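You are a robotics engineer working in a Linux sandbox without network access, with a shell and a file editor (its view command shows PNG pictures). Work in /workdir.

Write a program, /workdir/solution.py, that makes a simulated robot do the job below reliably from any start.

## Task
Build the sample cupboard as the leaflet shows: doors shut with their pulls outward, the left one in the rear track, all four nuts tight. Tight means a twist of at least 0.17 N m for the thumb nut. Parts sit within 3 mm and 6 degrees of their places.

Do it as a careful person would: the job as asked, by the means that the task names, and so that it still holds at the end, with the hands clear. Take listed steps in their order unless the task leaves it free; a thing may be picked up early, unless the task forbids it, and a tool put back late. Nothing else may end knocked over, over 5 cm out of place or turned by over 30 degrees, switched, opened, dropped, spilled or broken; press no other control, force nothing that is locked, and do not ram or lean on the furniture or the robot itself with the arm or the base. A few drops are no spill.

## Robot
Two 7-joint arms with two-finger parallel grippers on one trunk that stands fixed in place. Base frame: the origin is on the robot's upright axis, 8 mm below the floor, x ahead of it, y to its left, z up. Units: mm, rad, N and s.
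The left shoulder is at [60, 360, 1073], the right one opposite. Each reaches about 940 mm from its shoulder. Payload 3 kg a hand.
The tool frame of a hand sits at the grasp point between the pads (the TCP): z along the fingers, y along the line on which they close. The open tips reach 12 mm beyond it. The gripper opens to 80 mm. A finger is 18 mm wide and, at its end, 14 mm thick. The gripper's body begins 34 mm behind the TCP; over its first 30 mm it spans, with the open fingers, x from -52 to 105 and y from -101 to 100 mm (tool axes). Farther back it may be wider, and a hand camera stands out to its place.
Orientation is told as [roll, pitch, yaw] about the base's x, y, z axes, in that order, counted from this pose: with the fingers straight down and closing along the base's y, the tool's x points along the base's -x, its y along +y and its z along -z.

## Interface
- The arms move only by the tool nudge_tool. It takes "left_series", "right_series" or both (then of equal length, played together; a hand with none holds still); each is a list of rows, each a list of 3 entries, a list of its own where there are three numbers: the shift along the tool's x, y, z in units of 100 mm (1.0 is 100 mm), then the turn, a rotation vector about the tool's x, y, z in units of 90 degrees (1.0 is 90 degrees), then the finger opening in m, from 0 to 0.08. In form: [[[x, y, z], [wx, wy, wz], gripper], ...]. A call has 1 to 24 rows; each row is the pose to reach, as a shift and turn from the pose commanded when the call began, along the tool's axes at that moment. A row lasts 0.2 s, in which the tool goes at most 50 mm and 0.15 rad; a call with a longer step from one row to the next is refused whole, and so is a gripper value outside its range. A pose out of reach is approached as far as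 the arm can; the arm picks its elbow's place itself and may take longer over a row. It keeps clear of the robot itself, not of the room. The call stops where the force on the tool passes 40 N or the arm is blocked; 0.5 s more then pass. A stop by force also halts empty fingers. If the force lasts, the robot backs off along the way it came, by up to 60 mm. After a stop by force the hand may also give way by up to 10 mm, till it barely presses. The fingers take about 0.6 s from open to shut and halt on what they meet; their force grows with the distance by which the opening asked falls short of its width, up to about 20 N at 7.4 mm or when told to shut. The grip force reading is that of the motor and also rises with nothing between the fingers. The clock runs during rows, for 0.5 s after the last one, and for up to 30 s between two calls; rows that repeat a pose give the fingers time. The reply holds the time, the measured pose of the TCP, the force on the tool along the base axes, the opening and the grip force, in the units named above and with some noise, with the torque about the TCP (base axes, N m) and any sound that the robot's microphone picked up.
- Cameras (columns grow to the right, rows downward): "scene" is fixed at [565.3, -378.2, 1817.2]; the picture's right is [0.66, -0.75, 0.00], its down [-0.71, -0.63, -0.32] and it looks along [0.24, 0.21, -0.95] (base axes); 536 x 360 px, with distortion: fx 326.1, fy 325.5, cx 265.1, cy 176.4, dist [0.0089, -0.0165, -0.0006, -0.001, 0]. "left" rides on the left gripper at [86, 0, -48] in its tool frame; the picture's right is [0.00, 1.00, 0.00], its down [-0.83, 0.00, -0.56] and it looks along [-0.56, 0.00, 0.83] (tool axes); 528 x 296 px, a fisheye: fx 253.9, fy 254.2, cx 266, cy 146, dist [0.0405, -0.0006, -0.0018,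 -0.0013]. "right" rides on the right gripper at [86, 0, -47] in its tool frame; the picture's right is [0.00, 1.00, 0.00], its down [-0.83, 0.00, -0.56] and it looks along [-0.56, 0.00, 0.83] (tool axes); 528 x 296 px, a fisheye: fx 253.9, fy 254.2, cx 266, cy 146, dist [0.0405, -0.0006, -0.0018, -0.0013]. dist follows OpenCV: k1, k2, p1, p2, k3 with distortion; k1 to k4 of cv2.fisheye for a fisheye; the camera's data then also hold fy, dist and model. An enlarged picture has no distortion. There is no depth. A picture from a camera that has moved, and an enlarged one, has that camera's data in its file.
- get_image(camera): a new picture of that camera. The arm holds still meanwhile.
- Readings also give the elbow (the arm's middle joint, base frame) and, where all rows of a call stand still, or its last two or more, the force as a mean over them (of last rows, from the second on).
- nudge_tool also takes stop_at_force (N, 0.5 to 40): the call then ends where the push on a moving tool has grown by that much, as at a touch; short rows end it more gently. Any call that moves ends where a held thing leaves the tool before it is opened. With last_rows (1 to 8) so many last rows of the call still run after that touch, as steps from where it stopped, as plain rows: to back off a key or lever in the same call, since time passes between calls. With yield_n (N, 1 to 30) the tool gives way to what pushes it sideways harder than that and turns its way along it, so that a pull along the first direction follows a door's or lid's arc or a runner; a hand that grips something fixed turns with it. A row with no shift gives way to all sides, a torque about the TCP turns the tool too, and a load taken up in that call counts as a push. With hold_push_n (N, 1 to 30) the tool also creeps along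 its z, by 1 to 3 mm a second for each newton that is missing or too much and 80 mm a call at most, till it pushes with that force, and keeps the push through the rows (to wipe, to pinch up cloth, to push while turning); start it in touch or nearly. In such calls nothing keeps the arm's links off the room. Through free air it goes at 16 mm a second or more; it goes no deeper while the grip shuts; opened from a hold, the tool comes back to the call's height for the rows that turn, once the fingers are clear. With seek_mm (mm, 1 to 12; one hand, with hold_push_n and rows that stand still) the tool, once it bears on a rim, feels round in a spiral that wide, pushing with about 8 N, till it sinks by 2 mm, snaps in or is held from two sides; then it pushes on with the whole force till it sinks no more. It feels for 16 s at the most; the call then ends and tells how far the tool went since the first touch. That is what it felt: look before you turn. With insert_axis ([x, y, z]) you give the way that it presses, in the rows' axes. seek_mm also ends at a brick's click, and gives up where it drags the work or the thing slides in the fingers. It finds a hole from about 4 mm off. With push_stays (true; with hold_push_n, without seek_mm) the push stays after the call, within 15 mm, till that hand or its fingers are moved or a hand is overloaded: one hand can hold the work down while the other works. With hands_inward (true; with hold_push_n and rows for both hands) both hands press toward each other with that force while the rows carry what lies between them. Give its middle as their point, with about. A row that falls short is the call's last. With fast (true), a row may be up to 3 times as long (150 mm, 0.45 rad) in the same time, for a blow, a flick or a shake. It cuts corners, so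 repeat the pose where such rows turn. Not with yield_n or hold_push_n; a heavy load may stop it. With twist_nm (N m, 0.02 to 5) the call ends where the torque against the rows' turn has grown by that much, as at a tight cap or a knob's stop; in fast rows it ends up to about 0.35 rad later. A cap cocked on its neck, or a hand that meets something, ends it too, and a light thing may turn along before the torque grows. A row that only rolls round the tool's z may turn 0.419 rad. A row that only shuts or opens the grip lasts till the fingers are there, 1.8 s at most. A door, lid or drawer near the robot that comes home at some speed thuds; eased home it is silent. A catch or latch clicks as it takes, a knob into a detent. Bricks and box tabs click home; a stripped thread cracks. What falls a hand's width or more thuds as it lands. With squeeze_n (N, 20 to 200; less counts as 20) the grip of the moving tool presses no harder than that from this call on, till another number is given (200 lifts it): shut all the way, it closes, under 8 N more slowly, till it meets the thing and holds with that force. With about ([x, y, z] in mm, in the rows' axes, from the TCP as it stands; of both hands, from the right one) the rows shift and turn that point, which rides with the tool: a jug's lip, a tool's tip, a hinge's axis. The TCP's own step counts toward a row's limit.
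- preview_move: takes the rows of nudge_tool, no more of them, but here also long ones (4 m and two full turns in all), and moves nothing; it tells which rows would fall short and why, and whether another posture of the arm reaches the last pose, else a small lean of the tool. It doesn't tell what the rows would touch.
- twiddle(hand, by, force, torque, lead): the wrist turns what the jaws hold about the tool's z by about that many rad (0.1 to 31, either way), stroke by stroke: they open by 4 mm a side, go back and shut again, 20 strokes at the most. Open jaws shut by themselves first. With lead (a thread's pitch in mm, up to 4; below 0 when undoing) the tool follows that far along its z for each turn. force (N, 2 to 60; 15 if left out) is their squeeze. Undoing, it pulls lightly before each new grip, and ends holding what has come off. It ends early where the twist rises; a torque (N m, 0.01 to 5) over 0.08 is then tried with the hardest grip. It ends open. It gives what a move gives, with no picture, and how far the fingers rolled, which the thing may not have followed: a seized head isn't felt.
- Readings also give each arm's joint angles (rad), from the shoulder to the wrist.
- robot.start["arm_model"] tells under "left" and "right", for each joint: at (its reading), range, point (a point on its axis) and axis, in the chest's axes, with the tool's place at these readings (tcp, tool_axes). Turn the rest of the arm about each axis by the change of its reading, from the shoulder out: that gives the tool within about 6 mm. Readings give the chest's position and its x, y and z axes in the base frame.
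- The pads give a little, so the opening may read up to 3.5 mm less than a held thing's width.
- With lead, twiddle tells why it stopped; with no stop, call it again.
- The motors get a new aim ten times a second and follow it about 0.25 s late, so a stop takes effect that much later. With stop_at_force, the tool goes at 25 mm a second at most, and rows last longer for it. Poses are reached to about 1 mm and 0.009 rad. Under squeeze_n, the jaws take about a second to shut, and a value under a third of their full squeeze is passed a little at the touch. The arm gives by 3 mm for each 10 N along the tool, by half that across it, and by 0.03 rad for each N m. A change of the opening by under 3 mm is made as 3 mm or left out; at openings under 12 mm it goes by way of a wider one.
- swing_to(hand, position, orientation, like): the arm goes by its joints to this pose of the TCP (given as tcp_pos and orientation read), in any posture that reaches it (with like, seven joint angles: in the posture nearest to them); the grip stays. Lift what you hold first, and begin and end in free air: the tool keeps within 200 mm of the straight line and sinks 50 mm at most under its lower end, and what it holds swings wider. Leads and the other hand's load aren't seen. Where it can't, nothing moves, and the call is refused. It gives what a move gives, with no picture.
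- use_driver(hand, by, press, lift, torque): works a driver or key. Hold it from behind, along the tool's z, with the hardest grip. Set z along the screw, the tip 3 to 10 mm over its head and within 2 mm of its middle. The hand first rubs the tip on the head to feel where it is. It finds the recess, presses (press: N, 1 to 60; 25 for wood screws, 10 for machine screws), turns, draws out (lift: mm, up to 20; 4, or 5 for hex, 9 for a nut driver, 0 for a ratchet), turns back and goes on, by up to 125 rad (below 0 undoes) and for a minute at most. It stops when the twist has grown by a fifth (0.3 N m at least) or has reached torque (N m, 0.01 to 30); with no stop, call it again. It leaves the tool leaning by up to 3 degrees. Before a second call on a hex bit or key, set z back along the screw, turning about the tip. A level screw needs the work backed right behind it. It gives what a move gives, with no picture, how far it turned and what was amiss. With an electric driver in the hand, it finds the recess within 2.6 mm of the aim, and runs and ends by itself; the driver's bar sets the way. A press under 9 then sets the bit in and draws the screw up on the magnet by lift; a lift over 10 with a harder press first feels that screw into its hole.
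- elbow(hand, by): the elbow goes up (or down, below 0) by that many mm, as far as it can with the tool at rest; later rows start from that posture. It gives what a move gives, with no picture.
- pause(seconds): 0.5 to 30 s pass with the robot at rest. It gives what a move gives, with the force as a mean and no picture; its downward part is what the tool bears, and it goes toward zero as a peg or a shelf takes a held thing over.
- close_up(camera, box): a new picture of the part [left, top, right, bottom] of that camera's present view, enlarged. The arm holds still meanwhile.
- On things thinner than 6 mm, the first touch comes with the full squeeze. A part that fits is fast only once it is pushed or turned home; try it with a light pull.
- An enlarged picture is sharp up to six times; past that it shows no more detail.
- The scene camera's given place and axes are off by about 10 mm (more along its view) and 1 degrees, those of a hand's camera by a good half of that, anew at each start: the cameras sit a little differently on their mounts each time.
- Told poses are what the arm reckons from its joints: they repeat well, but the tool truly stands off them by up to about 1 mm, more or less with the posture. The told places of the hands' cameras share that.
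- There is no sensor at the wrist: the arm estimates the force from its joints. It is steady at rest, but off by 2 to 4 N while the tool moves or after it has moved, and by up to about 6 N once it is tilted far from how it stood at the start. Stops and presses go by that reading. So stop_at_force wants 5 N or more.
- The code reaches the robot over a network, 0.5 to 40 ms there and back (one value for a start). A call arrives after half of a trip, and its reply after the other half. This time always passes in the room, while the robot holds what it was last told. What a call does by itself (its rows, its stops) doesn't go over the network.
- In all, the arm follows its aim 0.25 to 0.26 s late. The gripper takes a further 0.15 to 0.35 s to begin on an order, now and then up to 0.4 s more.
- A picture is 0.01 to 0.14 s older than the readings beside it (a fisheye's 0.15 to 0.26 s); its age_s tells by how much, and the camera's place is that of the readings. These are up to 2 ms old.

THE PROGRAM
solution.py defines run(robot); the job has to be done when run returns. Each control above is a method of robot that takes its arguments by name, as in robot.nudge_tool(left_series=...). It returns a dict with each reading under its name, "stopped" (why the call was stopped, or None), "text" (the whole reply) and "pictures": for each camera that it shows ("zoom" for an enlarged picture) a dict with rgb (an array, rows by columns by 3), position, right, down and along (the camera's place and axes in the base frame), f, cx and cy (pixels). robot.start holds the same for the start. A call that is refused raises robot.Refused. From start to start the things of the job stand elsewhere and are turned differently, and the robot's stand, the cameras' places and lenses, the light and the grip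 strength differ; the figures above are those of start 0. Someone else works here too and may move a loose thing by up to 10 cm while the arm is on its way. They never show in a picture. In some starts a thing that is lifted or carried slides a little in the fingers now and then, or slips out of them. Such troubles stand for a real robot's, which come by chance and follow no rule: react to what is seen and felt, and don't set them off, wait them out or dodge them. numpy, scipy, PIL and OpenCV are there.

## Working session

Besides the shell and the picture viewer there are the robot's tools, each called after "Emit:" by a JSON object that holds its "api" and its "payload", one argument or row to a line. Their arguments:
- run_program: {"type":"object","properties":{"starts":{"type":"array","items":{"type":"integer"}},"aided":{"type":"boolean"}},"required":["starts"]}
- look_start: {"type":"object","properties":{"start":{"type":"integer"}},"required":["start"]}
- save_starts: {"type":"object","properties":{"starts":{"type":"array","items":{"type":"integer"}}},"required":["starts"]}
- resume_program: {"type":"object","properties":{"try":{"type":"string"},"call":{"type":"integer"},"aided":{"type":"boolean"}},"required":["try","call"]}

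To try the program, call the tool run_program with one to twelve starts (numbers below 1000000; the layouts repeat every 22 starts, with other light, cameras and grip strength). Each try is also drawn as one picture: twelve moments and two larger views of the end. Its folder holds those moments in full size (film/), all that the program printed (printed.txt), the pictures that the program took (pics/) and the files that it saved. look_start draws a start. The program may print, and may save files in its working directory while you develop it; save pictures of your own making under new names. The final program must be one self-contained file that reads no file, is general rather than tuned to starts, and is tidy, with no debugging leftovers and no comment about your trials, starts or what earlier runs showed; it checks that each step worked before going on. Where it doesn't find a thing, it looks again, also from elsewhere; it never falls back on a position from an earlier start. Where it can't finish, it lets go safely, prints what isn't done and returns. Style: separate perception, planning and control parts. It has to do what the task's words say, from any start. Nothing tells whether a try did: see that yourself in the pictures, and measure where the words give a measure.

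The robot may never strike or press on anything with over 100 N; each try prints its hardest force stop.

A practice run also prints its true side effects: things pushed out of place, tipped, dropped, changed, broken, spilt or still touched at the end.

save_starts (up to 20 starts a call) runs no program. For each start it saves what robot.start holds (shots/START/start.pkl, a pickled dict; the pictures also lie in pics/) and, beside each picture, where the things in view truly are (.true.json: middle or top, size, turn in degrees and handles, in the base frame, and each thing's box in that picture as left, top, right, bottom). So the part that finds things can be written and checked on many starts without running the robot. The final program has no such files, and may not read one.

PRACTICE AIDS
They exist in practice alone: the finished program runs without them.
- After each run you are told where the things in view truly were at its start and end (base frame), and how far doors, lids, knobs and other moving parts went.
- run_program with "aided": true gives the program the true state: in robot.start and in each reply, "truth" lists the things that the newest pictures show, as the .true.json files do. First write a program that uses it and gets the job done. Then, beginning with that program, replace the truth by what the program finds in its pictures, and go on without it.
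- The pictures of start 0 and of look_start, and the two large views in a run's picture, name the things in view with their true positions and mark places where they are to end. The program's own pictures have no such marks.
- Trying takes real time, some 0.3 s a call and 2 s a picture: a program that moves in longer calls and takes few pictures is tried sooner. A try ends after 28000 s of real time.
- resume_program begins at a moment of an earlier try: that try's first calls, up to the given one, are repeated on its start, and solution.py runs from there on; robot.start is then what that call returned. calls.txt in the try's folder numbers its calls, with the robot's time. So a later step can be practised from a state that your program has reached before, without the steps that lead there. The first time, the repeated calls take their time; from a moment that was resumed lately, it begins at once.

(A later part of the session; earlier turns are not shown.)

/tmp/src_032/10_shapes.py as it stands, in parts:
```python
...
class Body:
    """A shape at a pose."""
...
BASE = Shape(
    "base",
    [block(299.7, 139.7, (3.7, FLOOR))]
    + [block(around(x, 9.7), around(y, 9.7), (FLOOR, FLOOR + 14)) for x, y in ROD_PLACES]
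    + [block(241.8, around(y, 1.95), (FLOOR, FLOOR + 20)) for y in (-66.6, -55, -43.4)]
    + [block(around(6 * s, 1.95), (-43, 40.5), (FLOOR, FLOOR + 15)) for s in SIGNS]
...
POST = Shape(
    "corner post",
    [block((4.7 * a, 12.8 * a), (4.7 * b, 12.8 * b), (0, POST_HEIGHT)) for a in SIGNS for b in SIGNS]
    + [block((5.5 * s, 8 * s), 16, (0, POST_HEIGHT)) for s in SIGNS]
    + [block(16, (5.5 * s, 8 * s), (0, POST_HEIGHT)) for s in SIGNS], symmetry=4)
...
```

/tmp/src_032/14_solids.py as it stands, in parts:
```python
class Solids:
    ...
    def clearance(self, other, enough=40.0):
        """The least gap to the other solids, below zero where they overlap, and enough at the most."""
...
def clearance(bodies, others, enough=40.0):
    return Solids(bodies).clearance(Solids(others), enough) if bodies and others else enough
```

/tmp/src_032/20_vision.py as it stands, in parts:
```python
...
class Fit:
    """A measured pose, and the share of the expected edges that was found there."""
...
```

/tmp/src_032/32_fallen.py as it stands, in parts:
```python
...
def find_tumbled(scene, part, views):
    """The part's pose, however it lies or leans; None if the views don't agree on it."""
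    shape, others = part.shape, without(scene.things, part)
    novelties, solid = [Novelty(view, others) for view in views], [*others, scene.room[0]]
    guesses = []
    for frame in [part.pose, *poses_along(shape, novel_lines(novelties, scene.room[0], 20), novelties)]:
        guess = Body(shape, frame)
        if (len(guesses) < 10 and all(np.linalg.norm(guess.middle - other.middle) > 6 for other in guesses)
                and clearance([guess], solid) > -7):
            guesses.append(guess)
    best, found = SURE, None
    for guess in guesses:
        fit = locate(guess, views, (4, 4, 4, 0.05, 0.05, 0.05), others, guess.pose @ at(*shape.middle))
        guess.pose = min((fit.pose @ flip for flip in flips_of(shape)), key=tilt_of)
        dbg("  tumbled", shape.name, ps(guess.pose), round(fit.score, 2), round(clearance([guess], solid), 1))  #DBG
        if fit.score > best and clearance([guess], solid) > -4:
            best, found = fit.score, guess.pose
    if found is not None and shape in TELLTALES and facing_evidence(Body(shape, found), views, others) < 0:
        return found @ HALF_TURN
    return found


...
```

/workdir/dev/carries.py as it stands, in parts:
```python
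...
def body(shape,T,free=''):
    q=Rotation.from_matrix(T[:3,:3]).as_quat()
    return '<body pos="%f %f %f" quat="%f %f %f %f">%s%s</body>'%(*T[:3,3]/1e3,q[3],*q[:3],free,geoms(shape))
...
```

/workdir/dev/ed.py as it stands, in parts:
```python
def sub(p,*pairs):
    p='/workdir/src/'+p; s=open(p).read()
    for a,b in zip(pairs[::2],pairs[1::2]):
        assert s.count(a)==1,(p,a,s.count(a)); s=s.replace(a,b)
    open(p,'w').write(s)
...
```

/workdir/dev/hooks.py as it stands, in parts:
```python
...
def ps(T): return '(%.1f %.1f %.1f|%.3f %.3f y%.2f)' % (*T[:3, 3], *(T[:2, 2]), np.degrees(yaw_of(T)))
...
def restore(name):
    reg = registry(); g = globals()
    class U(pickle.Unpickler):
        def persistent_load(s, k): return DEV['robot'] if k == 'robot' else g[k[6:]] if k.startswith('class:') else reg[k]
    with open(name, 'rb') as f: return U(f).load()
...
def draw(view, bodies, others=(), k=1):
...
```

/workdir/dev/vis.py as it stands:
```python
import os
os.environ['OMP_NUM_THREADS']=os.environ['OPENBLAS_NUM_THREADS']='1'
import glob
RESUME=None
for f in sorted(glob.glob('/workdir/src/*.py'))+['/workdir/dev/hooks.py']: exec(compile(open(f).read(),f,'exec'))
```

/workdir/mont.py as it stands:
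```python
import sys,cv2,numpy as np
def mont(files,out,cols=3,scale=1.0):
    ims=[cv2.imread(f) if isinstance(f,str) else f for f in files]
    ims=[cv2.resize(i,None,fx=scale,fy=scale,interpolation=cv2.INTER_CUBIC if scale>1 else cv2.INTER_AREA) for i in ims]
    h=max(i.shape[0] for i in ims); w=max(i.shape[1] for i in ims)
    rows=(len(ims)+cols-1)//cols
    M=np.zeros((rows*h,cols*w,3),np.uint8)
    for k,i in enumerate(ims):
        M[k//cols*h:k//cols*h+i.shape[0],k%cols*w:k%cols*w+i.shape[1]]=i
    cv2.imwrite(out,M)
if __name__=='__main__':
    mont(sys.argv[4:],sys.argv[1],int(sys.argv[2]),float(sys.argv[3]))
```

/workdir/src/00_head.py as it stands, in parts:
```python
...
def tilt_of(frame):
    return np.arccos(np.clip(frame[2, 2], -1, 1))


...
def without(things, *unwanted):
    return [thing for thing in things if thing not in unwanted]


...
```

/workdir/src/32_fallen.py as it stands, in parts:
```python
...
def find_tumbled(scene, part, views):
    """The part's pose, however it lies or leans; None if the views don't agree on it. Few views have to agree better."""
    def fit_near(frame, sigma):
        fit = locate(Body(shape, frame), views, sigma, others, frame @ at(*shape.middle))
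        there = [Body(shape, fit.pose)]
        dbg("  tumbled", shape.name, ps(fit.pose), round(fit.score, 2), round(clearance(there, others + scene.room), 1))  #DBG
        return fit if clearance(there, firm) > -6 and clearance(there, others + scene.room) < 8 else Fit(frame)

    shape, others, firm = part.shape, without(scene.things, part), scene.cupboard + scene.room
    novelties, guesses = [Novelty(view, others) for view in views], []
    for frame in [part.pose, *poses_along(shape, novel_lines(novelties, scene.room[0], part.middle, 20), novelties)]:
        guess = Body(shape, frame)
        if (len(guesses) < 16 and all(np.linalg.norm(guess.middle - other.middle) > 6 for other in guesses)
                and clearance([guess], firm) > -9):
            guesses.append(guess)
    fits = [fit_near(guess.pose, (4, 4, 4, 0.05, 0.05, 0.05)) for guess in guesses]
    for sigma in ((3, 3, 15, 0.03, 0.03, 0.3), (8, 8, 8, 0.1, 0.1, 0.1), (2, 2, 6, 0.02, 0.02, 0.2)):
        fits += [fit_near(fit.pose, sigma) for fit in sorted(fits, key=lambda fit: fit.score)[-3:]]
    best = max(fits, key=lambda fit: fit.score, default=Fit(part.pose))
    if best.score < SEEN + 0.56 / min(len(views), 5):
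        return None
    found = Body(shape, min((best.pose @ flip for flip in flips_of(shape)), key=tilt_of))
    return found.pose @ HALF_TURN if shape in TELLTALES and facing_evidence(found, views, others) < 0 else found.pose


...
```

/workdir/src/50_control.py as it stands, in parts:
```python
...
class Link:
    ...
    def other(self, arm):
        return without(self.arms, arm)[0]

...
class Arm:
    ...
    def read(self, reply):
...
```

```bash
cd /workdir && cat src/00_head.py src/14_solids.py src/16_cupboard.py
```

```text
"""Builds the sample cupboard with two arms.

The file has five parts: geometry, the kit's shapes, perception, planning and
control; the job at its end ties them together. Units are mm, rad, N and s.
A pose is a 4 x 4 matrix; unless said otherwise it is given in the base frame.
"""
import itertools
import random
from contextlib import suppress
from dataclasses import dataclass, field, replace
from functools import cache, cached_property, partial

import cv2
import numpy as np
from scipy.spatial import cKDTree
from scipy.spatial.transform import Rotation

# ======================================================================
# Geometry
# ======================================================================

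UP = np.array([0.0, 0.0, 1.0])
SIDES = ("left", "right")
FINGERS_DOWN = np.diag([-1.0, 1.0, -1.0, 1.0])


def pose(shift=(0, 0, 0), turn=(0, 0, 0)):
    """The pose with this position and rotation vector."""
    out = np.eye(4)
    out[:3, :3] = cv2.Rodrigues(np.array(turn, float))[0]
    out[:3, 3] = shift
    return out


def at(x=0.0, y=0.0, z=0.0, yaw=0.0):
    return pose((x, y, z), (0, 0, yaw))


def along(point, z, y):
    """A pose at a point, with these axes."""
    frame = pose(point)
    frame[:3, :3] = np.array([np.cross(y, z), y, z]).T
    return frame


def raised(frame, height):
    return at(z=height) @ frame


def inverse(frame):
    out = np.eye(4)
    out[:3, :3] = frame[:3, :3].T
    out[:3, 3] = -frame[:3, :3].T @ frame[:3, 3]
    return out


def apply(frame, points):
    return np.asarray(points, float) @ frame[:3, :3].T + frame[:3, 3]


def turn_of(frame):
    return Rotation.from_matrix(frame[:3, :3]).as_rotvec()


def yaw_of(frame):
    return np.arctan2(frame[1, 0], frame[0, 0])


def tilt_of(frame):
    return np.arccos(np.clip(frame[2, 2], -1, 1))


def upright(frame):
    return at(*frame[:3, 3], yaw=yaw_of(frame))


def wrap(angle, period=2 * np.pi):
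    return (angle + period / 2) % period - period / 2


def even_turns(count):
    return tuple(2 * np.pi * k / count for k in range(count))


def unit(vectors):
    return vectors / (np.linalg.norm(vectors, axis=-1, keepdims=True) + 1e-12)


def step_between(start, end):
    """Shift and turn from one pose to another, along the first one's axes."""
    relative = inverse(start) @ end
    return np.r_[relative[:3, 3], turn_of(relative)]


def stepped(frame, step):
    return frame @ pose(step[:3], step[3:])


def distance(start, end):
    """How far two poses are apart: (mm, rad)."""
    step = step_between(start, end)
    return np.linalg.norm(step[:3]), np.linalg.norm(step[3:])


def between(start, end, length, angle):
    """Poses on the straight way to end, no farther apart than length and angle."""
    step = step_between(start, end)
    count = int(max(1, np.ceil(np.linalg.norm(step[:3]) / length),
                    np.ceil(np.linalg.norm(step[3:]) / angle)))
    return [stepped(start, step * k / count) for k in range(1, count + 1)]


def without(things, *unwanted):
    return [thing for thing in things if thing not in unwanted]


def placed(frame, position):
    """The same orientation at another position."""
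    return at(*(position - frame[:3, 3])) @ frame


def spun(frame, yaw):
    """The pose turned on the spot about the upright."""
    return placed(at(yaw=yaw) @ frame, frame[:3, 3])


class Solids:
    """The solids of some bodies as rounded boxes, for measuring clearances."""

    def __init__(self, bodies):
        self.centres = np.concatenate([apply(b.pose, b.shape.solids.mean(1)) for b in bodies])
        self.axes = np.concatenate([np.broadcast_to(b.pose[:3, :3].T, (len(b.shape.solids), 3, 3)) for b in bodies])
        self.radii = np.concatenate([b.shape.rounding for b in bodies])
        sizes = np.concatenate([b.shape.solids[:, 1] - b.shape.solids[:, 0] for b in bodies])
        self.halves = sizes / 2 - self.radii[:, None]
        self.reach = (np.abs(self.axes) * self.halves[:, :, None]).sum(1) + self.radii[:, None]

    def nearest(self, chosen, points):
        """The point of each chosen box that is nearest to a point."""
        axes, centres, halves = self.axes[chosen], self.centres[chosen], self.halves[chosen]
        local = np.einsum("nij,nj->ni", axes, points - centres).clip(-halves, halves)
        return centres + np.einsum("nij,ni->nj", axes, local)

    def clearance(self, other, enough=40.0):
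        """The least gap to the other solids, below zero where they overlap, and enough at the most."""
        apart = np.abs(self.centres[:, None] - other.centres) - self.reach[:, None] - other.reach
        mine, theirs = np.nonzero((apart < enough).all(2))
        if not len(mine):
            return enough
        there = other.centres[theirs]
        for _ in range(3):
            here = self.nearest(mine, there)
            there = other.nearest(theirs, here)
        crossed = np.cross(self.axes[mine][:, :, None], other.axes[theirs][:, None]).reshape(-1, 9, 3)
        ways = np.concatenate([self.axes[mine], other.axes[theirs], crossed, (there - here)[:, None]], axis=1)
        ways = unit(ways + 1e-6 * UP)
        gaps = np.abs(np.einsum("nkj,nj->nk", ways, other.centres[theirs] - self.centres[mine]))
        for solids, chosen in ((self, mine), (other, theirs)):
            gaps -= (np.abs(ways @ solids.axes[chosen].transpose(0, 2, 1)) * solids.halves[chosen][:, None]).sum(2)
            gaps -= solids.radii[chosen][:, None]
        return min(enough, gaps.max(1).min())


def clearance(bodies, others, enough=40.0):
    return Solids(bodies).clearance(Solids(others), enough) if bodies and others else enough


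# ======================================================================
# The cupboard and the workplace
# ======================================================================

SAG = 15.0              # how far a part may have slid down in the fingers
THREAD = 6.5            # how far a nut is screwed down its rod
TOLERANCE = (2.7, 0.1)  # how far a fitted part may be off its place, and turned


class Trouble(Exception):
    """A step didn't work out."""


class Missing(Trouble):
    """A part isn't where it should be."""

    def __init__(self, part, how="isn't where it was"):
        super().__init__(f"the {part.shape.name} {how}")
        self.part = part


class Slipped(Missing):
    """A part has left the fingers."""


@dataclass(eq=False)
class Seat:
    """A part's place on the base.

    depth is how far the part goes down in its close fit, and posts are the seats
    of the posts whose slots guide it. It goes down slide mm along its x from its
    place, and is let go drop mm over it.
    """
    name: str
    shape: Shape
    pose: np.ndarray
    depth: float
    posts: tuple = ()
    slide: float = 0.0
    drop: float = 0.0

    @property
    def hover(self):
        """The height, a little over the rods, at which the part waits to be measured."""
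        return ROD_TIP + 12 + SAG - self.pose[2, 3]


CORNERS = ("rear left", "rear right", "front left", "front right")
POST_SEATS = [Seat(f"{name} post", POST, at(x + 0.3 * np.sign(x), y + 0.3 * np.sign(y), FLOOR), 14, drop=8)
              for name, (x, y) in zip(CORNERS, ROD_PLACES)]
BACK_SEAT = Seat("back panel", BACK, at(0, 55, FLOOR), POST_HEIGHT, tuple(POST_SEATS[:2]))
SIDE_SEATS = [Seat("left side panel", SIDE, at(-135, 0, FLOOR, np.pi / 2), POST_HEIGHT, tuple(POST_SEATS[::2]), drop=10),
              Seat("right side panel", SIDE, at(135, 0, FLOOR, -np.pi / 2), POST_HEIGHT, tuple(POST_SEATS[1::2]), drop=10)]
DIVIDER_SEAT = Seat("divider", DIVIDER, at(0, -0.8, FLOOR, np.pi / 2), 15)
SHELF_SEAT = Seat("shelf", SHELF, at(0, 0, FLOOR + 68.3), POST_HEIGHT - 68.3, drop=11)
DOOR_SEATS = [Seat("left door", DOOR, at(-57.8, -49.2, FLOOR + 2), 18, slide=4),
              Seat("right door", DOOR, at(57.8, -60.8, FLOOR + 2, np.pi), 18, slide=4)]
TOP_SEAT = Seat("top", TOP, at(0, 0, FLOOR + POST_HEIGHT), ROD_TIP - FLOOR - POST_HEIGHT)
NUT_SEATS = [Seat(f"{name} nut", NUT, at(x, y, ROOF), ROD_TIP - ROOF, drop=THREAD - 0.5)
             for name, (x, y) in zip(CORNERS, ROD_PLACES)]
WALL_SEATS = [*POST_SEATS, BACK_SEAT, *SIDE_SEATS]
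STEPS = [POST_SEATS, [BACK_SEAT], SIDE_SEATS, [DIVIDER_SEAT], [SHELF_SEAT],
         DOOR_SEATS[:1], DOOR_SEATS[1:], [TOP_SEAT], NUT_SEATS]


def is_in_place(part, frame, play=0.0):
    """Whether a part that is seen at frame is at its supposed pose, or up to play mm over it."""
    if frame is None:
        return False
    miss = apply(frame, part.shape.middle) - part.middle
    miss[2] -= np.clip(miss[2], 0, play)
    return np.linalg.norm(miss) < TOLERANCE[0] and distance(part.pose, frame)[1] < TOLERANCE[1]


TABLE = Shape("table", [block((0, 900), (-2500, 0), (-40, -1))])
WALL = Shape("wall", [block((-900, 900), (-12, 100), (-700, 1200))])
CLUTTER = Shape("clutter", [block((0, 900), (-900, -35), (0, 60))])


class Scene:
    """What is known of the things on the table."""

    def __init__(self, base):
        self.base = base
        self.table = base.pose[2, 3]
        self.room = []          # the table, the wall at its left end and whatever lies right of the kit
        self.fixtures = []      # things that are no part of the cupboard
        self.loose = []         # parts that are still to go in
        self.fitted = {}        # the part in each seat

    @property
    def cupboard(self):
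        return [self.base, *self.fitted.values()]

    @property
    def things(self):
        return [*self.cupboard, *self.loose, *self.fixtures]

    @property
    def obstacles(self):
        return self.things + self.room

    @property
    def corner(self):
        """The table's front left corner, x pointing to its back."""
        return self.room[0].pose

    @property
    def extent(self):
        """The corners of all the things."""
        return np.concatenate([thing.corners for thing in self.things])

    def furnish(self, corner):
        """Sets up the room round the kit; to the right of it, the table isn't known to be free."""
        right = apply(inverse(corner), self.extent)[:, 1].min()
        self.room = [Body(TABLE, corner), Body(WALL, corner), Body(CLUTTER, corner @ at(y=right))]

    def edge_gap(self, body):
        """How far a body keeps from the table's front edge."""
        return apply(inverse(self.corner), body.corners)[:, 0].min()

    def is_over_base(self, body):
        return self.base.spans(body.middle)

    def is_on_table(self, body):
        """Whether a body stands upright on the bare table."""
        return body.pose[2, 3] < self.table + 4

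    def spots_round(self, point, reach):
        """A grid of points a little over the table, and over the cupboard once that has its top."""
        spots = (np.r_[point[:2] + shift, self.table + 20] for shift in itertools.product(range(-reach, reach + 1, 30), repeat=2))
        return np.array([spot + ROOF * UP * (TOP_SEAT in self.fitted and self.base.spans(spot))
                         for spot in spots if self.room[0].spans(spot)])

    def spare(self, shape):
        return [part for part in self.loose if part.shape is shape]

    def fit(self, seat, part):
        self.loose.remove(part)
        self.fitted[seat] = part

    def unfit(self, seat, frame):
        """Takes note that the part for a seat isn't in it, but at frame."""
        self.loose.append(self.fitted.pop(seat))
        self.loose[-1].pose = frame

    def group_of(self, body):
        """The bodies that move with this one; the first carries the others."""
        groups = [[carrier, *[part for part in self.loose if carrier.carries(part)]]
                  for carrier in self.fixtures if carrier.shape in (RACK, STAND)]
        return next((group for group in [self.cupboard, *groups] if body in group), [body])

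    def note(self, body, frame):
        """Takes note that a body is at frame; its group has slid along with it."""
        group = self.group_of(body)
        shift = frame @ inverse(body.pose)
        if body is not group[0]:
            shift = at(*frame[:2, 3], yaw=yaw_of(shift)) @ at(*-body.pose[:2, 3])
        for member in group:
            member.pose = shift @ member.pose
        body.pose = frame

    def place_of(self, seat):
        """The pose in which a part goes down into its seat."""
        place = self.base.pose @ seat.pose
        if not seat.posts:
            return place
        mouths = []
        for post in (self.fitted[post_seat] for post_seat in seat.posts):
            slots = [(10.4 * x, 10.4 * y, POST_HEIGHT) for x, y in ((1, 0), (0, 1), (-1, 0), (0, -1))]
            mouths.append(min(apply(inverse(place) @ post.pose, slots), key=lambda mouth: abs(mouth[0])))
        middle, run = np.mean(mouths, axis=0), mouths[1] - mouths[0]
        return place @ at(*middle[:2], yaw=np.arctan(run[1] / run[0]))
```

```bash
cd /workdir && cat src/52_mover.py src/56_fitter.py src/60_job.py
```

```text
class Mover:
    """Takes the arms about the scene on free ways."""

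    def __init__(self, link, scene):
        self.link, self.scene = link, scene

    def space(self, arm, others_tools=(None,), arm_gap=ARM_GAP):
        """Where the arm can go while the other one stands as it does, or at any of these poses."""
        other = self.link.other(arm)
        return Space(arm, without(self.scene.obstacles, arm.part, other.part), arm.opening or arm.gap, arm.load,
                     [body for tool in others_tools for body in other.bodies(tool)], arm_gap)

    def alone(self, arm):
        return self.space(arm, ()).admitting(arm.aim)

    def try_to_go(self, arm, goal):
        """Goes there if there is a free way, and tells whether there was."""
        route = self.space(arm).admitting(arm.aim).route(arm.aim, goal)
        return route is not None and arm.travel(route)

    def go(self, arm, *goals):
        """Goes to the first of the goals that it has a way to; the other arm makes way if need be."""
        other = self.link.other(arm)
        for home in [None, *other.homes]:
            if (home is None or self.try_to_go(other, home)) and any(self.try_to_go(arm, goal) for goal in goals):
                return
        raise Trouble(f"the {arm.side} arm has no free way")

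    def park(self, arm):
        self.go(arm, *arm.homes)

    def make_way(self, arm, tools):
        """Takes the other arm back, as far as it takes to be well clear of this one at all these poses."""
        other, bodies = self.link.other(arm), [body for tool in tools for body in arm.bodies(tool)]
        self.go(other, *sorted(other.homes, key=lambda home: -clearance(bodies, other.bodies(home), 3 * ARM_GAP)))

    def go_over(self, arm, tool, least, then=()):
        """Goes to at least so high over a pose, with the other arm clear of it and of the poses after."""
        above = self.alone(arm).clear_above(tool, least)
        if above is None:
            raise Trouble(f"the {arm.side} hand has no room to come down")
        self.make_way(arm, [tool, above, *then])
        self.go(arm, above)

    def rise(self, arm, least=0.0):
        """Goes straight up till the arm can travel."""
        above = self.alone(arm).clear_above(arm.aim, least)
        if above is None or not arm.move(above, 15):
            raise Trouble(f"the {arm.side} hand can't rise")


# ======================================================================
# Handling the parts
# ======================================================================

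TOUCH = 6.0             # the push that counts as a touch
DRAG = 12.0             # the push that a part may need to slide
SEARCH_RADII = (0.8, 1.4, 2.0)      # how far round its aim a part feels for its seat, attempt by attempt
TWISTS = (0.3, 0.3, 0.21)           # asked of a nut for each THREAD of turning; the last is for fingers that slip on it
PITCH = 1.0
NUT_GRIP = 16.0         # the TCP's height over the top at which the pads hold a nut all the way down
STROKE = 2.8            # how far the hand turns one way while it screws


class Fitter:
    """Takes parts up, sets them down and puts them into their seats."""

    def __init__(self, scout):
        self.scout, self.mover, self.link, self.scene = scout, scout.mover, scout.link, scout.scene

    def grasp(self, transfer):
        arm, part, handling = transfer.arm, transfer.part, HANDLING[transfer.part.shape]
        dbg("take", part.shape.name, arm.side, round(transfer.cost, 2), ps(transfer.pick @ FINGERS_DOWN), round((transfer.grasp @ at(z=PAD_MIDDLE))[2, 3] - handling.levels[0]))  #DBG
        arm.opening = handling.opening
        self.mover.go_over(arm, transfer.approach(LOOKOUT), 0, [transfer.approach(0), raised(transfer.goal @ transfer.grasp, 150)])
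        self.scout.measure(part, arm.look(part.corners))
        if not (arm.move(transfer.approach(45), 15) and arm.move(transfer.approach(0), 5, stop_at_force=DRAG)):
            raise Trouble(f"the fingers met something over the {part.shape.name}")
        arm.set_fingers(0)
        dbg("  gripped", arm.gap, arm.force)  #DBG
        if not -4 < arm.gap - handling.thickness < 5:
            raise Missing(part, "isn't between the fingers")
        arm.part, arm.hold = part, inverse(transfer.grasp)
        arm.origin = min((part.pose @ flip for flip in flips_of(part.shape)), key=lambda frame: distance(frame, arm.aim @ arm.hold)[1])

    def straighten(self, arm, lean):
        """Takes the lean out of a hand that holds a far panel, which draws the rack a little nearer."""
        angle = -np.clip(lean, *span(2 * RACK_PLAY / WRIST_TO_TCP))
        if abs(angle) > 0.01:
            goal = arm.aim @ at(z=-WRIST_TO_TCP) @ pose(turn=(angle, 0, 0)) @ at(z=WRIST_TO_TCP)
            goal = raised(goal, (arm.aim - goal)[2, 3])
            self.scene.note(arm.part, placed(arm.part.pose, (goal @ arm.hold)[:3, 3]))
            arm.origin = arm.part.pose
            arm.move(goal, 4, stop_at_force=2 * DRAG)

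    def take(self, transfer):
        arm, lift = transfer.arm, HANDLING[transfer.part.shape].lift
        self.grasp(transfer)
        if self.scene.group_of(transfer.part)[0].shape is RACK:
            self.straighten(arm, transfer.lean)
        if not arm.move(raised(arm.aim, lift), 5, stop_at_force=2 * DRAG):
            raise Trouble(f"the {arm.part.shape.name} doesn't come free")
        dbg("  lifted", arm.gap, arm.force)  #DBG
        self.mover.rise(arm)

    def let_go(self, arm, part, place):
        """Leaves the part at that pose."""
        arm.part, part.pose = None, place
        arm.set_fingers(HANDLING[part.shape].thickness + 14)
        self.mover.rise(arm, 30)

    def set_down(self, arm, place):
        """Sets the held part on the table, or back into its slot or on its peg."""
        socket = HANDLING[arm.part.shape].socket
        self.mover.go_over(arm, place @ inverse(arm.hold), socket + SAG)
        if socket:
            self.enter(arm, place, socket, SEARCH_RADII[1])
        self.sink(arm, place, pushes=[DRAG])
        arm.move(placed(arm.aim, arm.tool[:3, 3] + UP))
        self.let_go(arm, arm.part, place)

    def shift(self, transfer):
        """Takes a part to another spot, where it settles."""
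        self.take(transfer)
        self.set_down(transfer.arm, transfer.goal)
        transfer.part.pose = transfer.outcome.pose

    def free(self, arm):
        """Gets a hand empty and clear of all things, from wherever it is."""
        if not arm.part:
            arm.set_fingers(arm.opening or min(WIDE_OPEN, arm.gap + 14))
        self.mover.rise(arm)
        if arm.part:
            self.set_down(arm, arm.origin)

    def draw_base(self, transfer):
        arm, base = transfer.arm, transfer.part
        self.grasp(transfer)
        arrived = arm.follow(between(arm.aim, raised(transfer.goal @ transfer.grasp, 1), 5, 0.02), stop_at_force=2 * DRAG)
        self.let_go(arm, base, at(*base.pose[:2, 3], self.scene.table, yaw_of(base.pose)))
        if not arrived:
            raise Trouble("the base was held up on its way")

    def present(self, transfer, seat):
        """Brings the held part over its seat and measures it there; gives the pose in which it goes down."""
        def nearest():
            place = self.scene.place_of(seat) @ at(seat.slide)
            if not seat.shape.symmetry:
                return place @ at(yaw=yaw_of(inverse(place) @ arm.part.pose))
            return min((place @ at(yaw=yaw) for yaw in even_turns(seat.shape.symmetry)),
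                       key=lambda turned: distance(turned, arm.part.pose)[1])

        arm = transfer.arm
        self.mover.go(arm, *[raised(transfer.goal, seat.hover + extra) @ inverse(arm.hold) for extra in (4, 16)])
        self.scout.sight(arm, seat, [raised(nearest(), height) @ inverse(arm.hold) for height in (0, seat.hover / 2)])
        return nearest()

    def align(self, arm, goal):
        """Brings the held part's foot to a pose, as near as the arm's steps allow; tells whether the way was free."""
        if not arm.move(goal @ inverse(arm.hold), 5, stop_at_force=DRAG):
            return False
        for _ in range(3):
            lag = (arm.exact_tool() - arm.aim)[:2, 3]
            miss = (goal - arm.part.pose)[:2, 3]
            dbg("  align", miss, lag)  #DBG
            if np.linalg.norm(miss) < 0.55:
                break
            arm.move(at(*(miss + lag.clip(-0.2, 0.2))) @ arm.aim)
        return True

    def enter(self, arm, place, mouth, radius):
        """Feels the part's foot into a close fit that begins mouth mm over its place; tells whether it went in."""
        angles = np.pi / 4 * np.array([0, 4, 2, 6, 1, 5, 3, 7])
        for shift in [(0, 0), *radius * np.c_[np.sin(angles), np.cos(angles)]]:
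            if not self.align(arm, raised(place @ at(*shift), mouth + 3)):
                return False
            start = arm.aim
            arm.move(raised(start, -9), 1.0, stop_at_force=TOUCH)
            dbg("  enter", np.round(shift, 1), round((arm.part.pose - place)[2, 3] - mouth, 1), arm.force)  #DBG
            if (arm.part.pose - place)[2, 3] < mouth - 2.5:
                return True
            arm.move(start, 3)
        return False

    def sink(self, arm, place, drop=0.0, pushes=(DRAG, 2 * DRAG)):
        """Lowers the part till it stands, or is drop mm over its place; tells whether it got there."""
        def height():
            return (arm.part.pose - place)[2, 3] - drop

        for push in pushes:
            arm.move(raised(arm.aim, (0 if drop else 2.5) - height()), 4, stop_at_force=push)
            if not drop:
                arm.move(raised(arm.aim, -4.5), 1.0, stop_at_force=push / 2)
            dbg("  sunk", round(height(), 1), arm.force, arm.moment)  #DBG
            if height() < 2:
                return True
        return False

    def lower(self, arm, seat, place, radius):
        """Takes the held part down into its seat; tells whether it got there."""
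        part = arm.part
        if part.shape is POST and not self.enter(arm, place, ROD_TIP - FLOOR, 2 * radius):
            return False
        arm.move(placed(place, np.r_[place[:2, 3], part.pose[2, 3]]) @ inverse(arm.hold), 5)
        if not (self.enter(arm, place, seat.depth, radius) and self.sink(arm, place, seat.drop)):
            return False
        if seat.slide:
            arm.move(raised(arm.aim, 2.5))
            arm.move(at(*(place @ at(-seat.slide) - part.pose)[:2, 3]) @ arm.aim, 1.0, stop_at_force=TOUCH)
        return True

    def insert(self, transfer, seat):
        """Takes a part to its seat. One that slips out over it may well have fallen into place."""
        arm, part, place = transfer.arm, transfer.part, transfer.goal @ at(seat.slide, 0, -seat.drop)
        self.take(transfer)
        try:
            for radius in SEARCH_RADII:
                place = self.present(transfer, seat)
                if self.lower(arm, seat, place, radius):
                    break
                dbg("TROUBLE lower")  #DBG
                self.mover.rise(arm)
            else:
                raise Trouble(f"the {seat.name} doesn't go in")
        except Slipped:
            if np.linalg.norm((part.pose - place)[:2, 3]) > 15:
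                raise
        self.scene.fit(seat, part)
        self.let_go(arm, part, place @ at(-seat.slide))

    def reach_nut(self, arm, nut):
        """Brings the open fingers round a nut on its rod, at the start of a stroke; gives the stroke's poses."""
        arm.opening = HANDLING[NUT].opening
        space, grips = self.mover.space(arm, ()), [nut.pose @ at(0, 0, NUT_GRIP, yaw) @ FINGERS_DOWN for yaw in even_turns(12)]
        grip = min(grips, key=lambda frame: space.strain(frame, 1.0) + distance(frame, arm.aim)[1])
        stroke = space.stroke(grip, STROKE)
        self.mover.go_over(arm, stroke[0], 30, stroke[::4])
        if not arm.move(stroke[0], 5, stop_at_force=DRAG):
            raise Trouble("the fingers met something over a nut")
        return stroke[:arm.set_elbow(stroke[1:]) + 1]

    def screw(self, arm, start, room, twist):
        """Turns a nut through one stroke, slowly once it resists; tells whether it then held against the twist twice."""
        arm.set_fingers(0)
        if abs(arm.gap - HANDLING[NUT].thickness) > 4:
            raise Trouble("a nut isn't between the fingers")
        step, turned, holds = STROKE_STEP, 0.0, 0
        while holds < 2:
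            angles = np.arange(turned + step, room, step)
            if arm.follow([start @ at(z=PITCH * angle / (2 * np.pi), yaw=angle) for angle in angles], twist_nm=twist):
                return False
            before, turned = turned, yaw_of(inverse(start) @ arm.aim)
            dbg("  twist", twist, round(turned, 2), nut_truth(arm))  #DBG
            step, holds = STROKE_STEP / 4, holds + 1 if turned - before < 0.08 else 0
        return True

    def tighten(self, arm, nut):
        """Screws a nut down its rod till it is tight."""
        start, *stroke = self.reach_nut(arm, nut)
        room = STROKE_STEP * (len(stroke) + 0.5)
        for twist in np.repeat(TWISTS, round(0.7 * THREAD / PITCH * 2 * np.pi / max(room, 1.0))):
            if self.screw(arm, start, room, float(twist)):
                return self.let_go(arm, nut, nut.pose)
            arm.wind_back(start, HANDLING[NUT].thickness + 10)
        raise Trouble("a nut doesn't get tight")


# ======================================================================
# The job
# ======================================================================

ATTEMPTS = 8


class Job:
    """Builds the cupboard in the leaflet's order."""

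    def __init__(self, link, scene):
        self.scene, self.arms = scene, link.arms
        self.mover = Mover(link, scene)
        self.scout = Scout(self.mover)
        self.fitter = Fitter(self.scout)
        self.workplace = None   # where the base stood when room was made round it
        self.worker = None      # the arm that has fitted the last part
        self.entered = []       # the seats in which a part has been seen
        self.done = []          # the seats that are filled and checked

    def put_aside(self, part, seats, workplace):
        """Stands a part where it is out of the way and can be taken in its turn; tells whether that could be done."""
        for _ in range(4):
            transfer = plan_parking(self.arms, part, seats, workplace, self.scene)
            if not transfer:
                break
            dbg("aside", ps(part.pose), ps(transfer.goal))  #DBG
            self.fitter.shift(transfer)
            if not is_fallen(part):
                return True
        return False

    def make_room(self):
        """Draws the bare base to where both arms reach it, and moves the parts that it would shut in."""
        scene, movable = self.scene, self.scene.spare(NUT)
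        workplace = plan_workplace(self.arms, scene, movable)
        while nut := next((nut for nut in movable if is_in_the_way(nut, scene.base, workplace)
                           or not can_wait(self.arms, nut, NUT_SEATS, workplace, scene)), None):
            movable.remove(nut)
            if not self.put_aside(nut, NUT_SEATS, workplace):
                workplace = plan_workplace(self.arms, scene, movable)
        dbg("workplace", ps(scene.base.pose), ps(workplace))  #DBG
        transfer = plan_dragging(self.arms, scene, workplace)
        if transfer and distance(scene.base.pose, workplace)[0] > 10:
            self.scout.check_places(transfer.arm, scene.spare(NUT))
            self.fitter.draw_base(transfer)
        for seats in ([SHELF_SEAT], NUT_SEATS):
            for part in scene.spare(seats[0].shape):
                if not can_wait(self.arms, part, seats, scene.base.pose, scene):
                    self.put_aside(part, seats, scene.base.pose)
        self.workplace = scene.base.pose

    def plan(self, seats, parts):
        """The seat that is hardest to fill, and the transfer to it; if need be, a part is set nearer first."""
        scene = self.scene
        for part in [None, *parts]:
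            if part is None or self.put_aside(part, seats, scene.base.pose):
                plans = plan_fittings(self.arms, seats, parts, scene.base.pose, scene.obstacles)
                if any(plans.values()):
                    return max((plan for plan in plans.items() if plan[1]), key=lambda plan: plan[1].cost)
        raise Trouble(f"no arm can bring the {seats[0].name} to its place")

    def fill(self, seats):
        """Puts a part into one of the seats; one that is astray goes first."""
        parts = self.scene.spare(seats[0].shape)
        single = [part for part in parts if len(self.scene.group_of(part)) == 1]
        seat, transfer = self.plan(seats, list(filter(self.scene.is_over_base, parts)) or single or parts)
        dbg("==", seat.name)  #DBG
        if seat.shape is TOP and not self.scene.is_over_base(transfer.part):
            self.scout.check_facing(transfer.arm, transfer.part)
            seat, transfer = self.plan(seats, parts)
        self.worker = transfer.arm
        self.fitter.insert(transfer, seat)

    def check(self, seat):
        """Looks whether the part that was put into a seat sits right; if not, it counts as loose again."""
        part = self.scene.fitted[seat]
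        play = THREAD + 1 if part.shape is NUT else 0.0
        found = self.scout.inspect(self.worker, part, play)
        if found is None:
            self.scene.unfit(seat, part.pose)
            raise Missing(part, "isn't in the cupboard")
        if not is_in_place(part, found, play):
            self.scene.unfit(seat, found)
            raise Trouble(f"the {seat.name} doesn't sit right")
        self.entered.append(seat)

    def finish(self, seat):
        """Checks the part that was put into a seat, and tightens it if it is a nut."""
        arm, part = self.worker, self.scene.fitted[seat]
        if seat not in self.entered:
            self.check(seat)
        if part.shape is NUT:
            self.fitter.tighten(arm, part)
            if not is_in_place(part, self.scout.inspect(arm, part)):
                raise Trouble(f"the {seat.name} isn't down on the top")
        self.done.append(seat)

    def advance(self, seats):
        """Gets one more of a step's seats done, going on from where an earlier attempt ended."""
        scene = self.scene
        if not scene.fitted and (self.workplace is None or distance(self.workplace, scene.base.pose)[0] > 20):
            self.make_room()
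        if len(scene.fitted) == len(self.done):
            self.fill(seats)
        self.finish(*without(scene.fitted, *self.done))

    def persist(self, seats):
        """Advances; after trouble it gets the hands clear, looks for what is missing and tries again."""
        trouble = None
        for _ in range(ATTEMPTS):
            try:
                for arm in self.arms if trouble else ():
                    self.fitter.free(arm)
                if isinstance(trouble, Missing):
                    self.scout.search(trouble.part)
                return self.advance(seats)
            except Trouble as latest:
                dbg("TROUBLE", latest, where(latest))  #DBG
                trouble = latest
        raise trouble

    def build(self):
        for step in STEPS:
            while seats := without(step, *self.done):
                keep("job", job=self)  #DBG
                self.persist(seats)

    def withdraw(self):
        """Puts back what is held and takes the arms away."""
        for action, arm in itertools.product((self.fitter.free, self.mover.park), self.arms):
            with suppress(Trouble):
                action(arm)


def run(robot):
    link, job = Link(robot), None
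    try:
        scene, looks = first_look(link)
        job = Job(link, scene)
        job.scout.survey(looks)
        job.build()
        print("The cupboard is built.")
    except Trouble as trouble:
        left = [seat.name for step in STEPS for seat in step if not job or seat not in job.done]
        print(f"Stopped, as {trouble}. Not done: {', '.join(left)}.")
    if job:
        job.withdraw()
```

```bash
cd /workdir && cat > /tmp/e.py <<'EOF'
exec(open('/workdir/dev/ed.py').read())
sub('src/32_fallen.py',
"return fit if clearance(there, firm) > -6 and clearance(there, others + scene.room) < 8 else Fit(frame)",
"return fit if is_possible(there[0], 6) and clearance(there, others + scene.room) < 8 else Fit(frame)",
'''    def fit_near(frame, sigma):
''','''    def is_possible(body, overlap):
        return (clearance([body], scene.cupboard + scene.room) > -overlap
                and all(np.linalg.norm(body.middle - other.middle) > 12 for other in others if other.shape is shape))

    def fit_near(frame, sigma):
''',
"shape, others, firm = part.shape, without(scene.things, part), scene.cupboard + scene.room","shape, others = part.shape, without(scene.things, part)",
'''        if (len(guesses) < 16 and all(np.linalg.norm(guess.middle - other.middle) > 6 for other in guesses)
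                and clearance([guess], firm) > -9):
''','''        if (len(guesses) < 16 and all(np.linalg.norm(guess.middle - other.middle) > 6 for other in guesses)
                and is_possible(guess, 9)):
''')
EOF
cat dev/ed.py; python3 /tmp/e.py; python3 build.py; python3 dev/tumb.py 0 1 '034_start195' | head -20; cat build.py; cat dev/hooks.py
```

```text
def sub(p,*pairs):
    p='/workdir/src/'+p; s=open(p).read()
    for a,b in zip(pairs[::2],pairs[1::2]):
        assert s.count(a)==1,(p,a,s.count(a)); s=s.replace(a,b)
    open(p,'w').write(s)
def cut(p,start,new,end=None):
    p='/workdir/src/'+p; s=open(p).read(); i=s.index(start); j=s.index(end,i+1) if end else len(s)
    open(p,'w').write(s[:i]+new+s[j:])
3012 lines
034 195 0234 corn v2 tilt 74 err 224 best [0.85, 0.77, 0.76] 3s
034 195 0240 corn v3 tilt 74 err 0 best [0.84, 0.83, 0.83] 5s
034 195 0286 corn v2 tilt 90 err 0 best [0.89, 0.88, 0.88] 4s
"""python3 build.py [final | resume PKL]"""
import sys,glob,os
text=''.join(open(f).read() for f in sorted(glob.glob('/workdir/src/*.py')))
if sys.argv[1:2]==['final']:
    text=''.join(l for l in text.splitlines(True) if not l.rstrip().endswith('#DBG'))
else:
    text+='\n\nRESUME=%r\n'%(os.path.abspath(sys.argv[2]) if sys.argv[1:2]==['resume'] else None)+'DROPS=%r\n'%(sys.argv[sys.argv.index('drops')+1:] if 'drops' in sys.argv else [])+open('/workdir/dev/hooks.py').read()
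compile(text,'solution.py','exec'); open('/workdir/solution.py','w').write(text); print(len(text.splitlines()),'lines')
# dev only
import sys, os, time, pickle, traceback
sys.path.insert(0, '/workdir/dev'); sys.path.insert(0, '/workdir')
from log import Logged, load
from mont import mont
cv2.setNumThreads(1)
np.set_printoptions(precision=2, suppress=True, linewidth=200)
K6 = np.array([1, 1, 1, 1e3, 1e3, 1e3])
DEV = dict(robot=None, log=None, shots=0)
def ps(T): return '(%.1f %.1f %.1f|%.3f %.3f y%.2f)' % (*T[:3, 3], *(T[:2, 2]), np.degrees(yaw_of(T)))
def dbg(*a):
    r = DEV['robot']
    if r is None:
        if DEV.get('loud'): print(*a)
        return
    print('[%d %.0fs c%.0f]' % (r.n, r.clock, time.process_time()), *a, file=DEV['log'], flush=True)
def registry():
    g = globals(); reg = {}
    for k, v in list(g.items()):
        if isinstance(v, Shape) and k.isupper(): reg['shape:' + v.name] = v
    for step in STEPS:
        for seat in step: reg['seat:' + seat.name] = seat
    return reg
def _view_state(v):
    d = {k: x for k, x in v.__dict__.items() if k not in ('edges', 'edge_distances', 'image')}
    return d
def _view_set(v, d):
    v.__dict__.update(d); v.image = cv2.GaussianBlur(np.float32(cv2.imread(d['file'])[:, :, ::-1]), (0, 0), 0.6)
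_view_init = View.__init__
def _view_new(v, picture, *a, **k):
    _view_init(v, picture, *a, **k); v.file = picture.get('file')
View.__init__, View.__getstate__, View.__setstate__ = _view_new, _view_state, _view_set
def save(name, obj):
    ids = {id(v): k for k, v in registry().items()}; g = globals()
    class P(pickle.Pickler):
        def persistent_id(s, o):
            if isinstance(o, Logged): return 'robot'
            if isinstance(o, type) and g.get(o.__name__) is o and o.__module__ == Shape.__module__: return 'class:' + o.__name__
            return ids.get(id(o))
    with open(name, 'wb') as f: P(f).dump(obj)
def restore(name):
    reg = registry(); g = globals()
    class U(pickle.Unpickler):
        def persistent_load(s, k): return DEV['robot'] if k == 'robot' else g[k[6:]] if k.startswith('class:') else reg[k]
    with open(name, 'rb') as f: return U(f).load()
def keep(tag, **things):
    if DEV['robot'] is not None: save('%s_%04d.pkl' % (tag, DEV['robot'].n), things)
def draw(view, bodies, others=(), k=1):
    im = cv2.resize(np.clip(view.image, 0, 255).astype(np.uint8)[:, :, ::-1], None, fx=k, fy=k, interpolation=cv2.INTER_CUBIC).copy()
    for b in bodies:
        o = Outline(b, view, [c for c in [*bodies, *others] if c is not b])
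        if not len(o): continue
        o.find_edges(4); s = o.matches(np.zeros(len(o)), 0.9)[1]
        for p, q in zip(o.pixels, s):
            x, y = np.round((p + .5) * k - .5).astype(int); im[y:y + 2, x:x + 2] = (0, 255, 0) if q > 0.4 else (0, 0, 255)
    return im
NAMES = {'cupboard base': BASE, 'corner post': POST, 'back panel': BACK, 'side panel': SIDE, 'sliding door': DOOR, 'divider panel': DIVIDER, 'lipped shelf': SHELF, 'cupboard top': TOP, 'thumb nut': NUT}
def check(bodies, truth):
    return [int(min([np.linalg.norm(b.middle - t['centre']) for b in bodies if b.shape is NAMES[t['name']]], default=999) + .5) for t in truth if t['name'] in NAMES]
_run = run
def run(robot):
    DEV['robot'] = Logged(robot); DEV['log'] = open('dbg.txt', 'w')
    try:
        if RESUME: DEV['robot'].n = int(RESUME[-8:-4]); resume(restore(RESUME))
        else: _run(DEV['robot'])
    except Exception:
        dbg(traceback.format_exc()); print(traceback.format_exc()[-100:])
    dbg('end')
def extra(r): return {k: v for k, v in r.items() if k not in ('text', 'pictures', 'truth', 'stopped', 'clock') and not k.startswith(('left_', 'right_', 'chest'))}
def resume(D):
    job = D['job']
    for arm in job.arms: arm.read(DEV['robot'].start)
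    mend(job)
    if os.path.exists('/workdir/dev/special.py'): exec(open('/workdir/dev/special.py').read(), globals()); return special(job)
    job.build(); job.withdraw()
def blockers(arm, tool, gap, obstacles, margin, load=None):
    P = Posture(arm, tool)
    if P.spare < 0: return ['posture %.0f b%.2f r%.2f' % (P.stretch, P.bend, P.spare_roll)]
    return ['%s/%s %.0f' % (b.shape.name, o.shape.name, c) for b in P.bodies(gap) + ([Body(load.shape, tool @ load.pose)] if load else []) for o in obstacles for c in [clearance([b], [o])] if c < margin]
def why(arms, part, place, obstacles, square=False, n=6):
    others = without(obstacles, part); out = []; o = HANDLING[part.shape].opening
    for T in Site(arms, part.shape, others).all_transfers(square):
        for yaw in even_turns(part.shape.symmetry or 2):
            a, b = blockers(T.arm, part.pose @ T.grasp, o, others, 2), blockers(T.arm, place @ at(yaw=yaw) @ T.grasp, o, others, 1)
            out.append((-min([9] + [-50 if x.startswith('posture') else float(x.split()[-1]) for x in a + b]), '%s %.2f %s pick %s put %s' % (T.arm.side, T.cost, ps(T.grasp @ FINGERS_DOWN), a[:3], b[:3])))
    print(len(out), 'options'); [print('  ', o[1]) for o in sorted(out)[:n]]
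def where(e): return '>'.join(f.name for f in traceback.extract_tb(e.__traceback__)[1:])
def mend(job):
    if len(job.scene.room) < 3: job.scene.furnish(job.scene.corner)
    if not hasattr(job, 'entered'): job.entered = []
    if not hasattr(job, 'done'):
        job.done = list(job.scene.fitted); job.workplace = job.worker = None
    for a in job.arms:
        if not hasattr(a, 'chain'):
            class R: start = pickle.load(open('/workdir/shots/0/start.pkl', 'rb'))
            b = Link(R).arms[SIDES.index(a.side)]; a.chain, a.roll_range, a.homes, a.wall = b.chain, b.roll_range, b.homes, job.scene.corner
            if not hasattr(a, 'joints'):
                a.joints = b.joints
                for f in between(b.tool, a.aim, 20, 0.07): a.joints = a.chain.reach(a.joints, f)[0]
def nut_truth(arm): return [(t['centre'][2], t['yaw']) for t in getattr(DEV['robot'], 'truth', None) or [] if t['name'] == 'thumb nut' and np.hypot(*(np.array(t['centre']) - arm.tool[:3, 3])[:2]) < 25]

if globals().get('DROPS'):
    _travel, _dropped, _rng, _persist = Arm.travel, [], np.random.default_rng(), Job.persist
    def travel(arm, frames):
        p = arm.part
        if p and any(n in p.shape.name for n in DROPS) and p not in _dropped and len(frames) > 8:
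            _dropped.append(p); _travel(arm, frames[:int(len(frames) * _rng.uniform(0.3, 1.0))])
            arm.opening = 60; arm.follow([arm.aim] * 3); arm.set_fingers(0)
        return _travel(arm, frames)
    def persist(job, seats):
        if not any(n in p.shape.name for n in DROPS for p in job.scene.loose): raise Trouble('test over')
        return _persist(job, seats)
    Arm.travel, Job.persist = travel, persistTraceback (most recent call last):
  File "/tmp/e.py", line 2, in <module>
    sub('src/32_fallen.py',
    ~~~^^^^^^^^^^^^^^^^^^^^
    "return fit if clearance(there, firm) > -6 and clearance(there, others + scene.room) < 8 else Fit(frame)",
    ^^^^^^^^^^^^^^^^^^^^^^^^^^^^^^^^^^^^^^^^^^^^^^^^^^^^^^^^^^^^^^^^^^^^^^^^^^^^^^^^^^^^^^^^^^^^^^^^^^^^^^^^^^
    ...<12 lines>...
                    and is_possible(guess, 9)):
                    ^^^^^^^^^^^^^^^^^^^^^^^^^^^
    ''')
    ^^^^
  File "<string>", line 2, in sub
FileNotFoundError: [Errno 2] No such file or directory: '/workdir/src/src/32_fallen.py'
```

```bash
cd /workdir && sed -i "s#sub('src/32#sub('32#" /tmp/e.py && python3 /tmp/e.py; python3 build.py; python3 dev/tumb.py 0 1 '034_start195' | head -20; cat > /tmp/t.py <<'EOF'
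exec(open('/workdir/dev/vis.py').read())
d=restore(glob.glob('/workdir/runs/034_start195*/tumbled_0234.pkl')[0])
sc,part,views=d['scene'],d['part'],d['views']
T=find_tumbled(sc,part,views)
print(ps(part.pose), T is not None and ps(T), tilt_of(T) if T is not None else None)
for b in sc.things:
    if b.shape is POST or b.shape is BASE: print(b.shape.name, ps(b.pose), b is part, b in sc.loose)
if T is not None:
    B=Body(POST,T)
    print([(o.shape.name,round(clearance([B],[o]))) for o in without(sc.things,part) if clearance([B],[o])<10])
    for i,v in enumerate(views): cv2.imwrite('/tmp/v%d.png'%i, draw(v,[B],without(sc.things,part)))
EOF
python3 /tmp/t.py; python3 mont.py /tmp/m.png 2 0.8 /tmp/v0.png /tmp/v1.png
```

```text
3016 lines
034 195 0234 corn v2 tilt 74 err 224 best [0.85, 0.77, 0.76] 3s
034 195 0240 corn v3 tilt 74 err 0 best [0.84, 0.83, 0.83] 5s
034 195 0286 corn v2 tilt 90 err 0 best [0.89, 0.88, 0.88] 4s
(623.3 63.8 757.7|0.006 0.002 y-179.50) (937.7 123.8 819.0|-0.083 -0.997 y175.24) 1.5689782752589951
base (530.2 34.4 745.4|0.000 -0.000 y-96.02) False False
corner post (623.3 63.8 757.7|0.006 0.002 y-179.50) True True
corner post (633.7 -233.7 757.4|-0.000 0.000 y179.91) False True
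corner post (574.0 -233.8 757.3|-0.000 0.000 y179.78) False True
corner post (514.6 -233.7 756.9|-0.001 0.001 y179.91) False True
[('leaflet', 0)]
```

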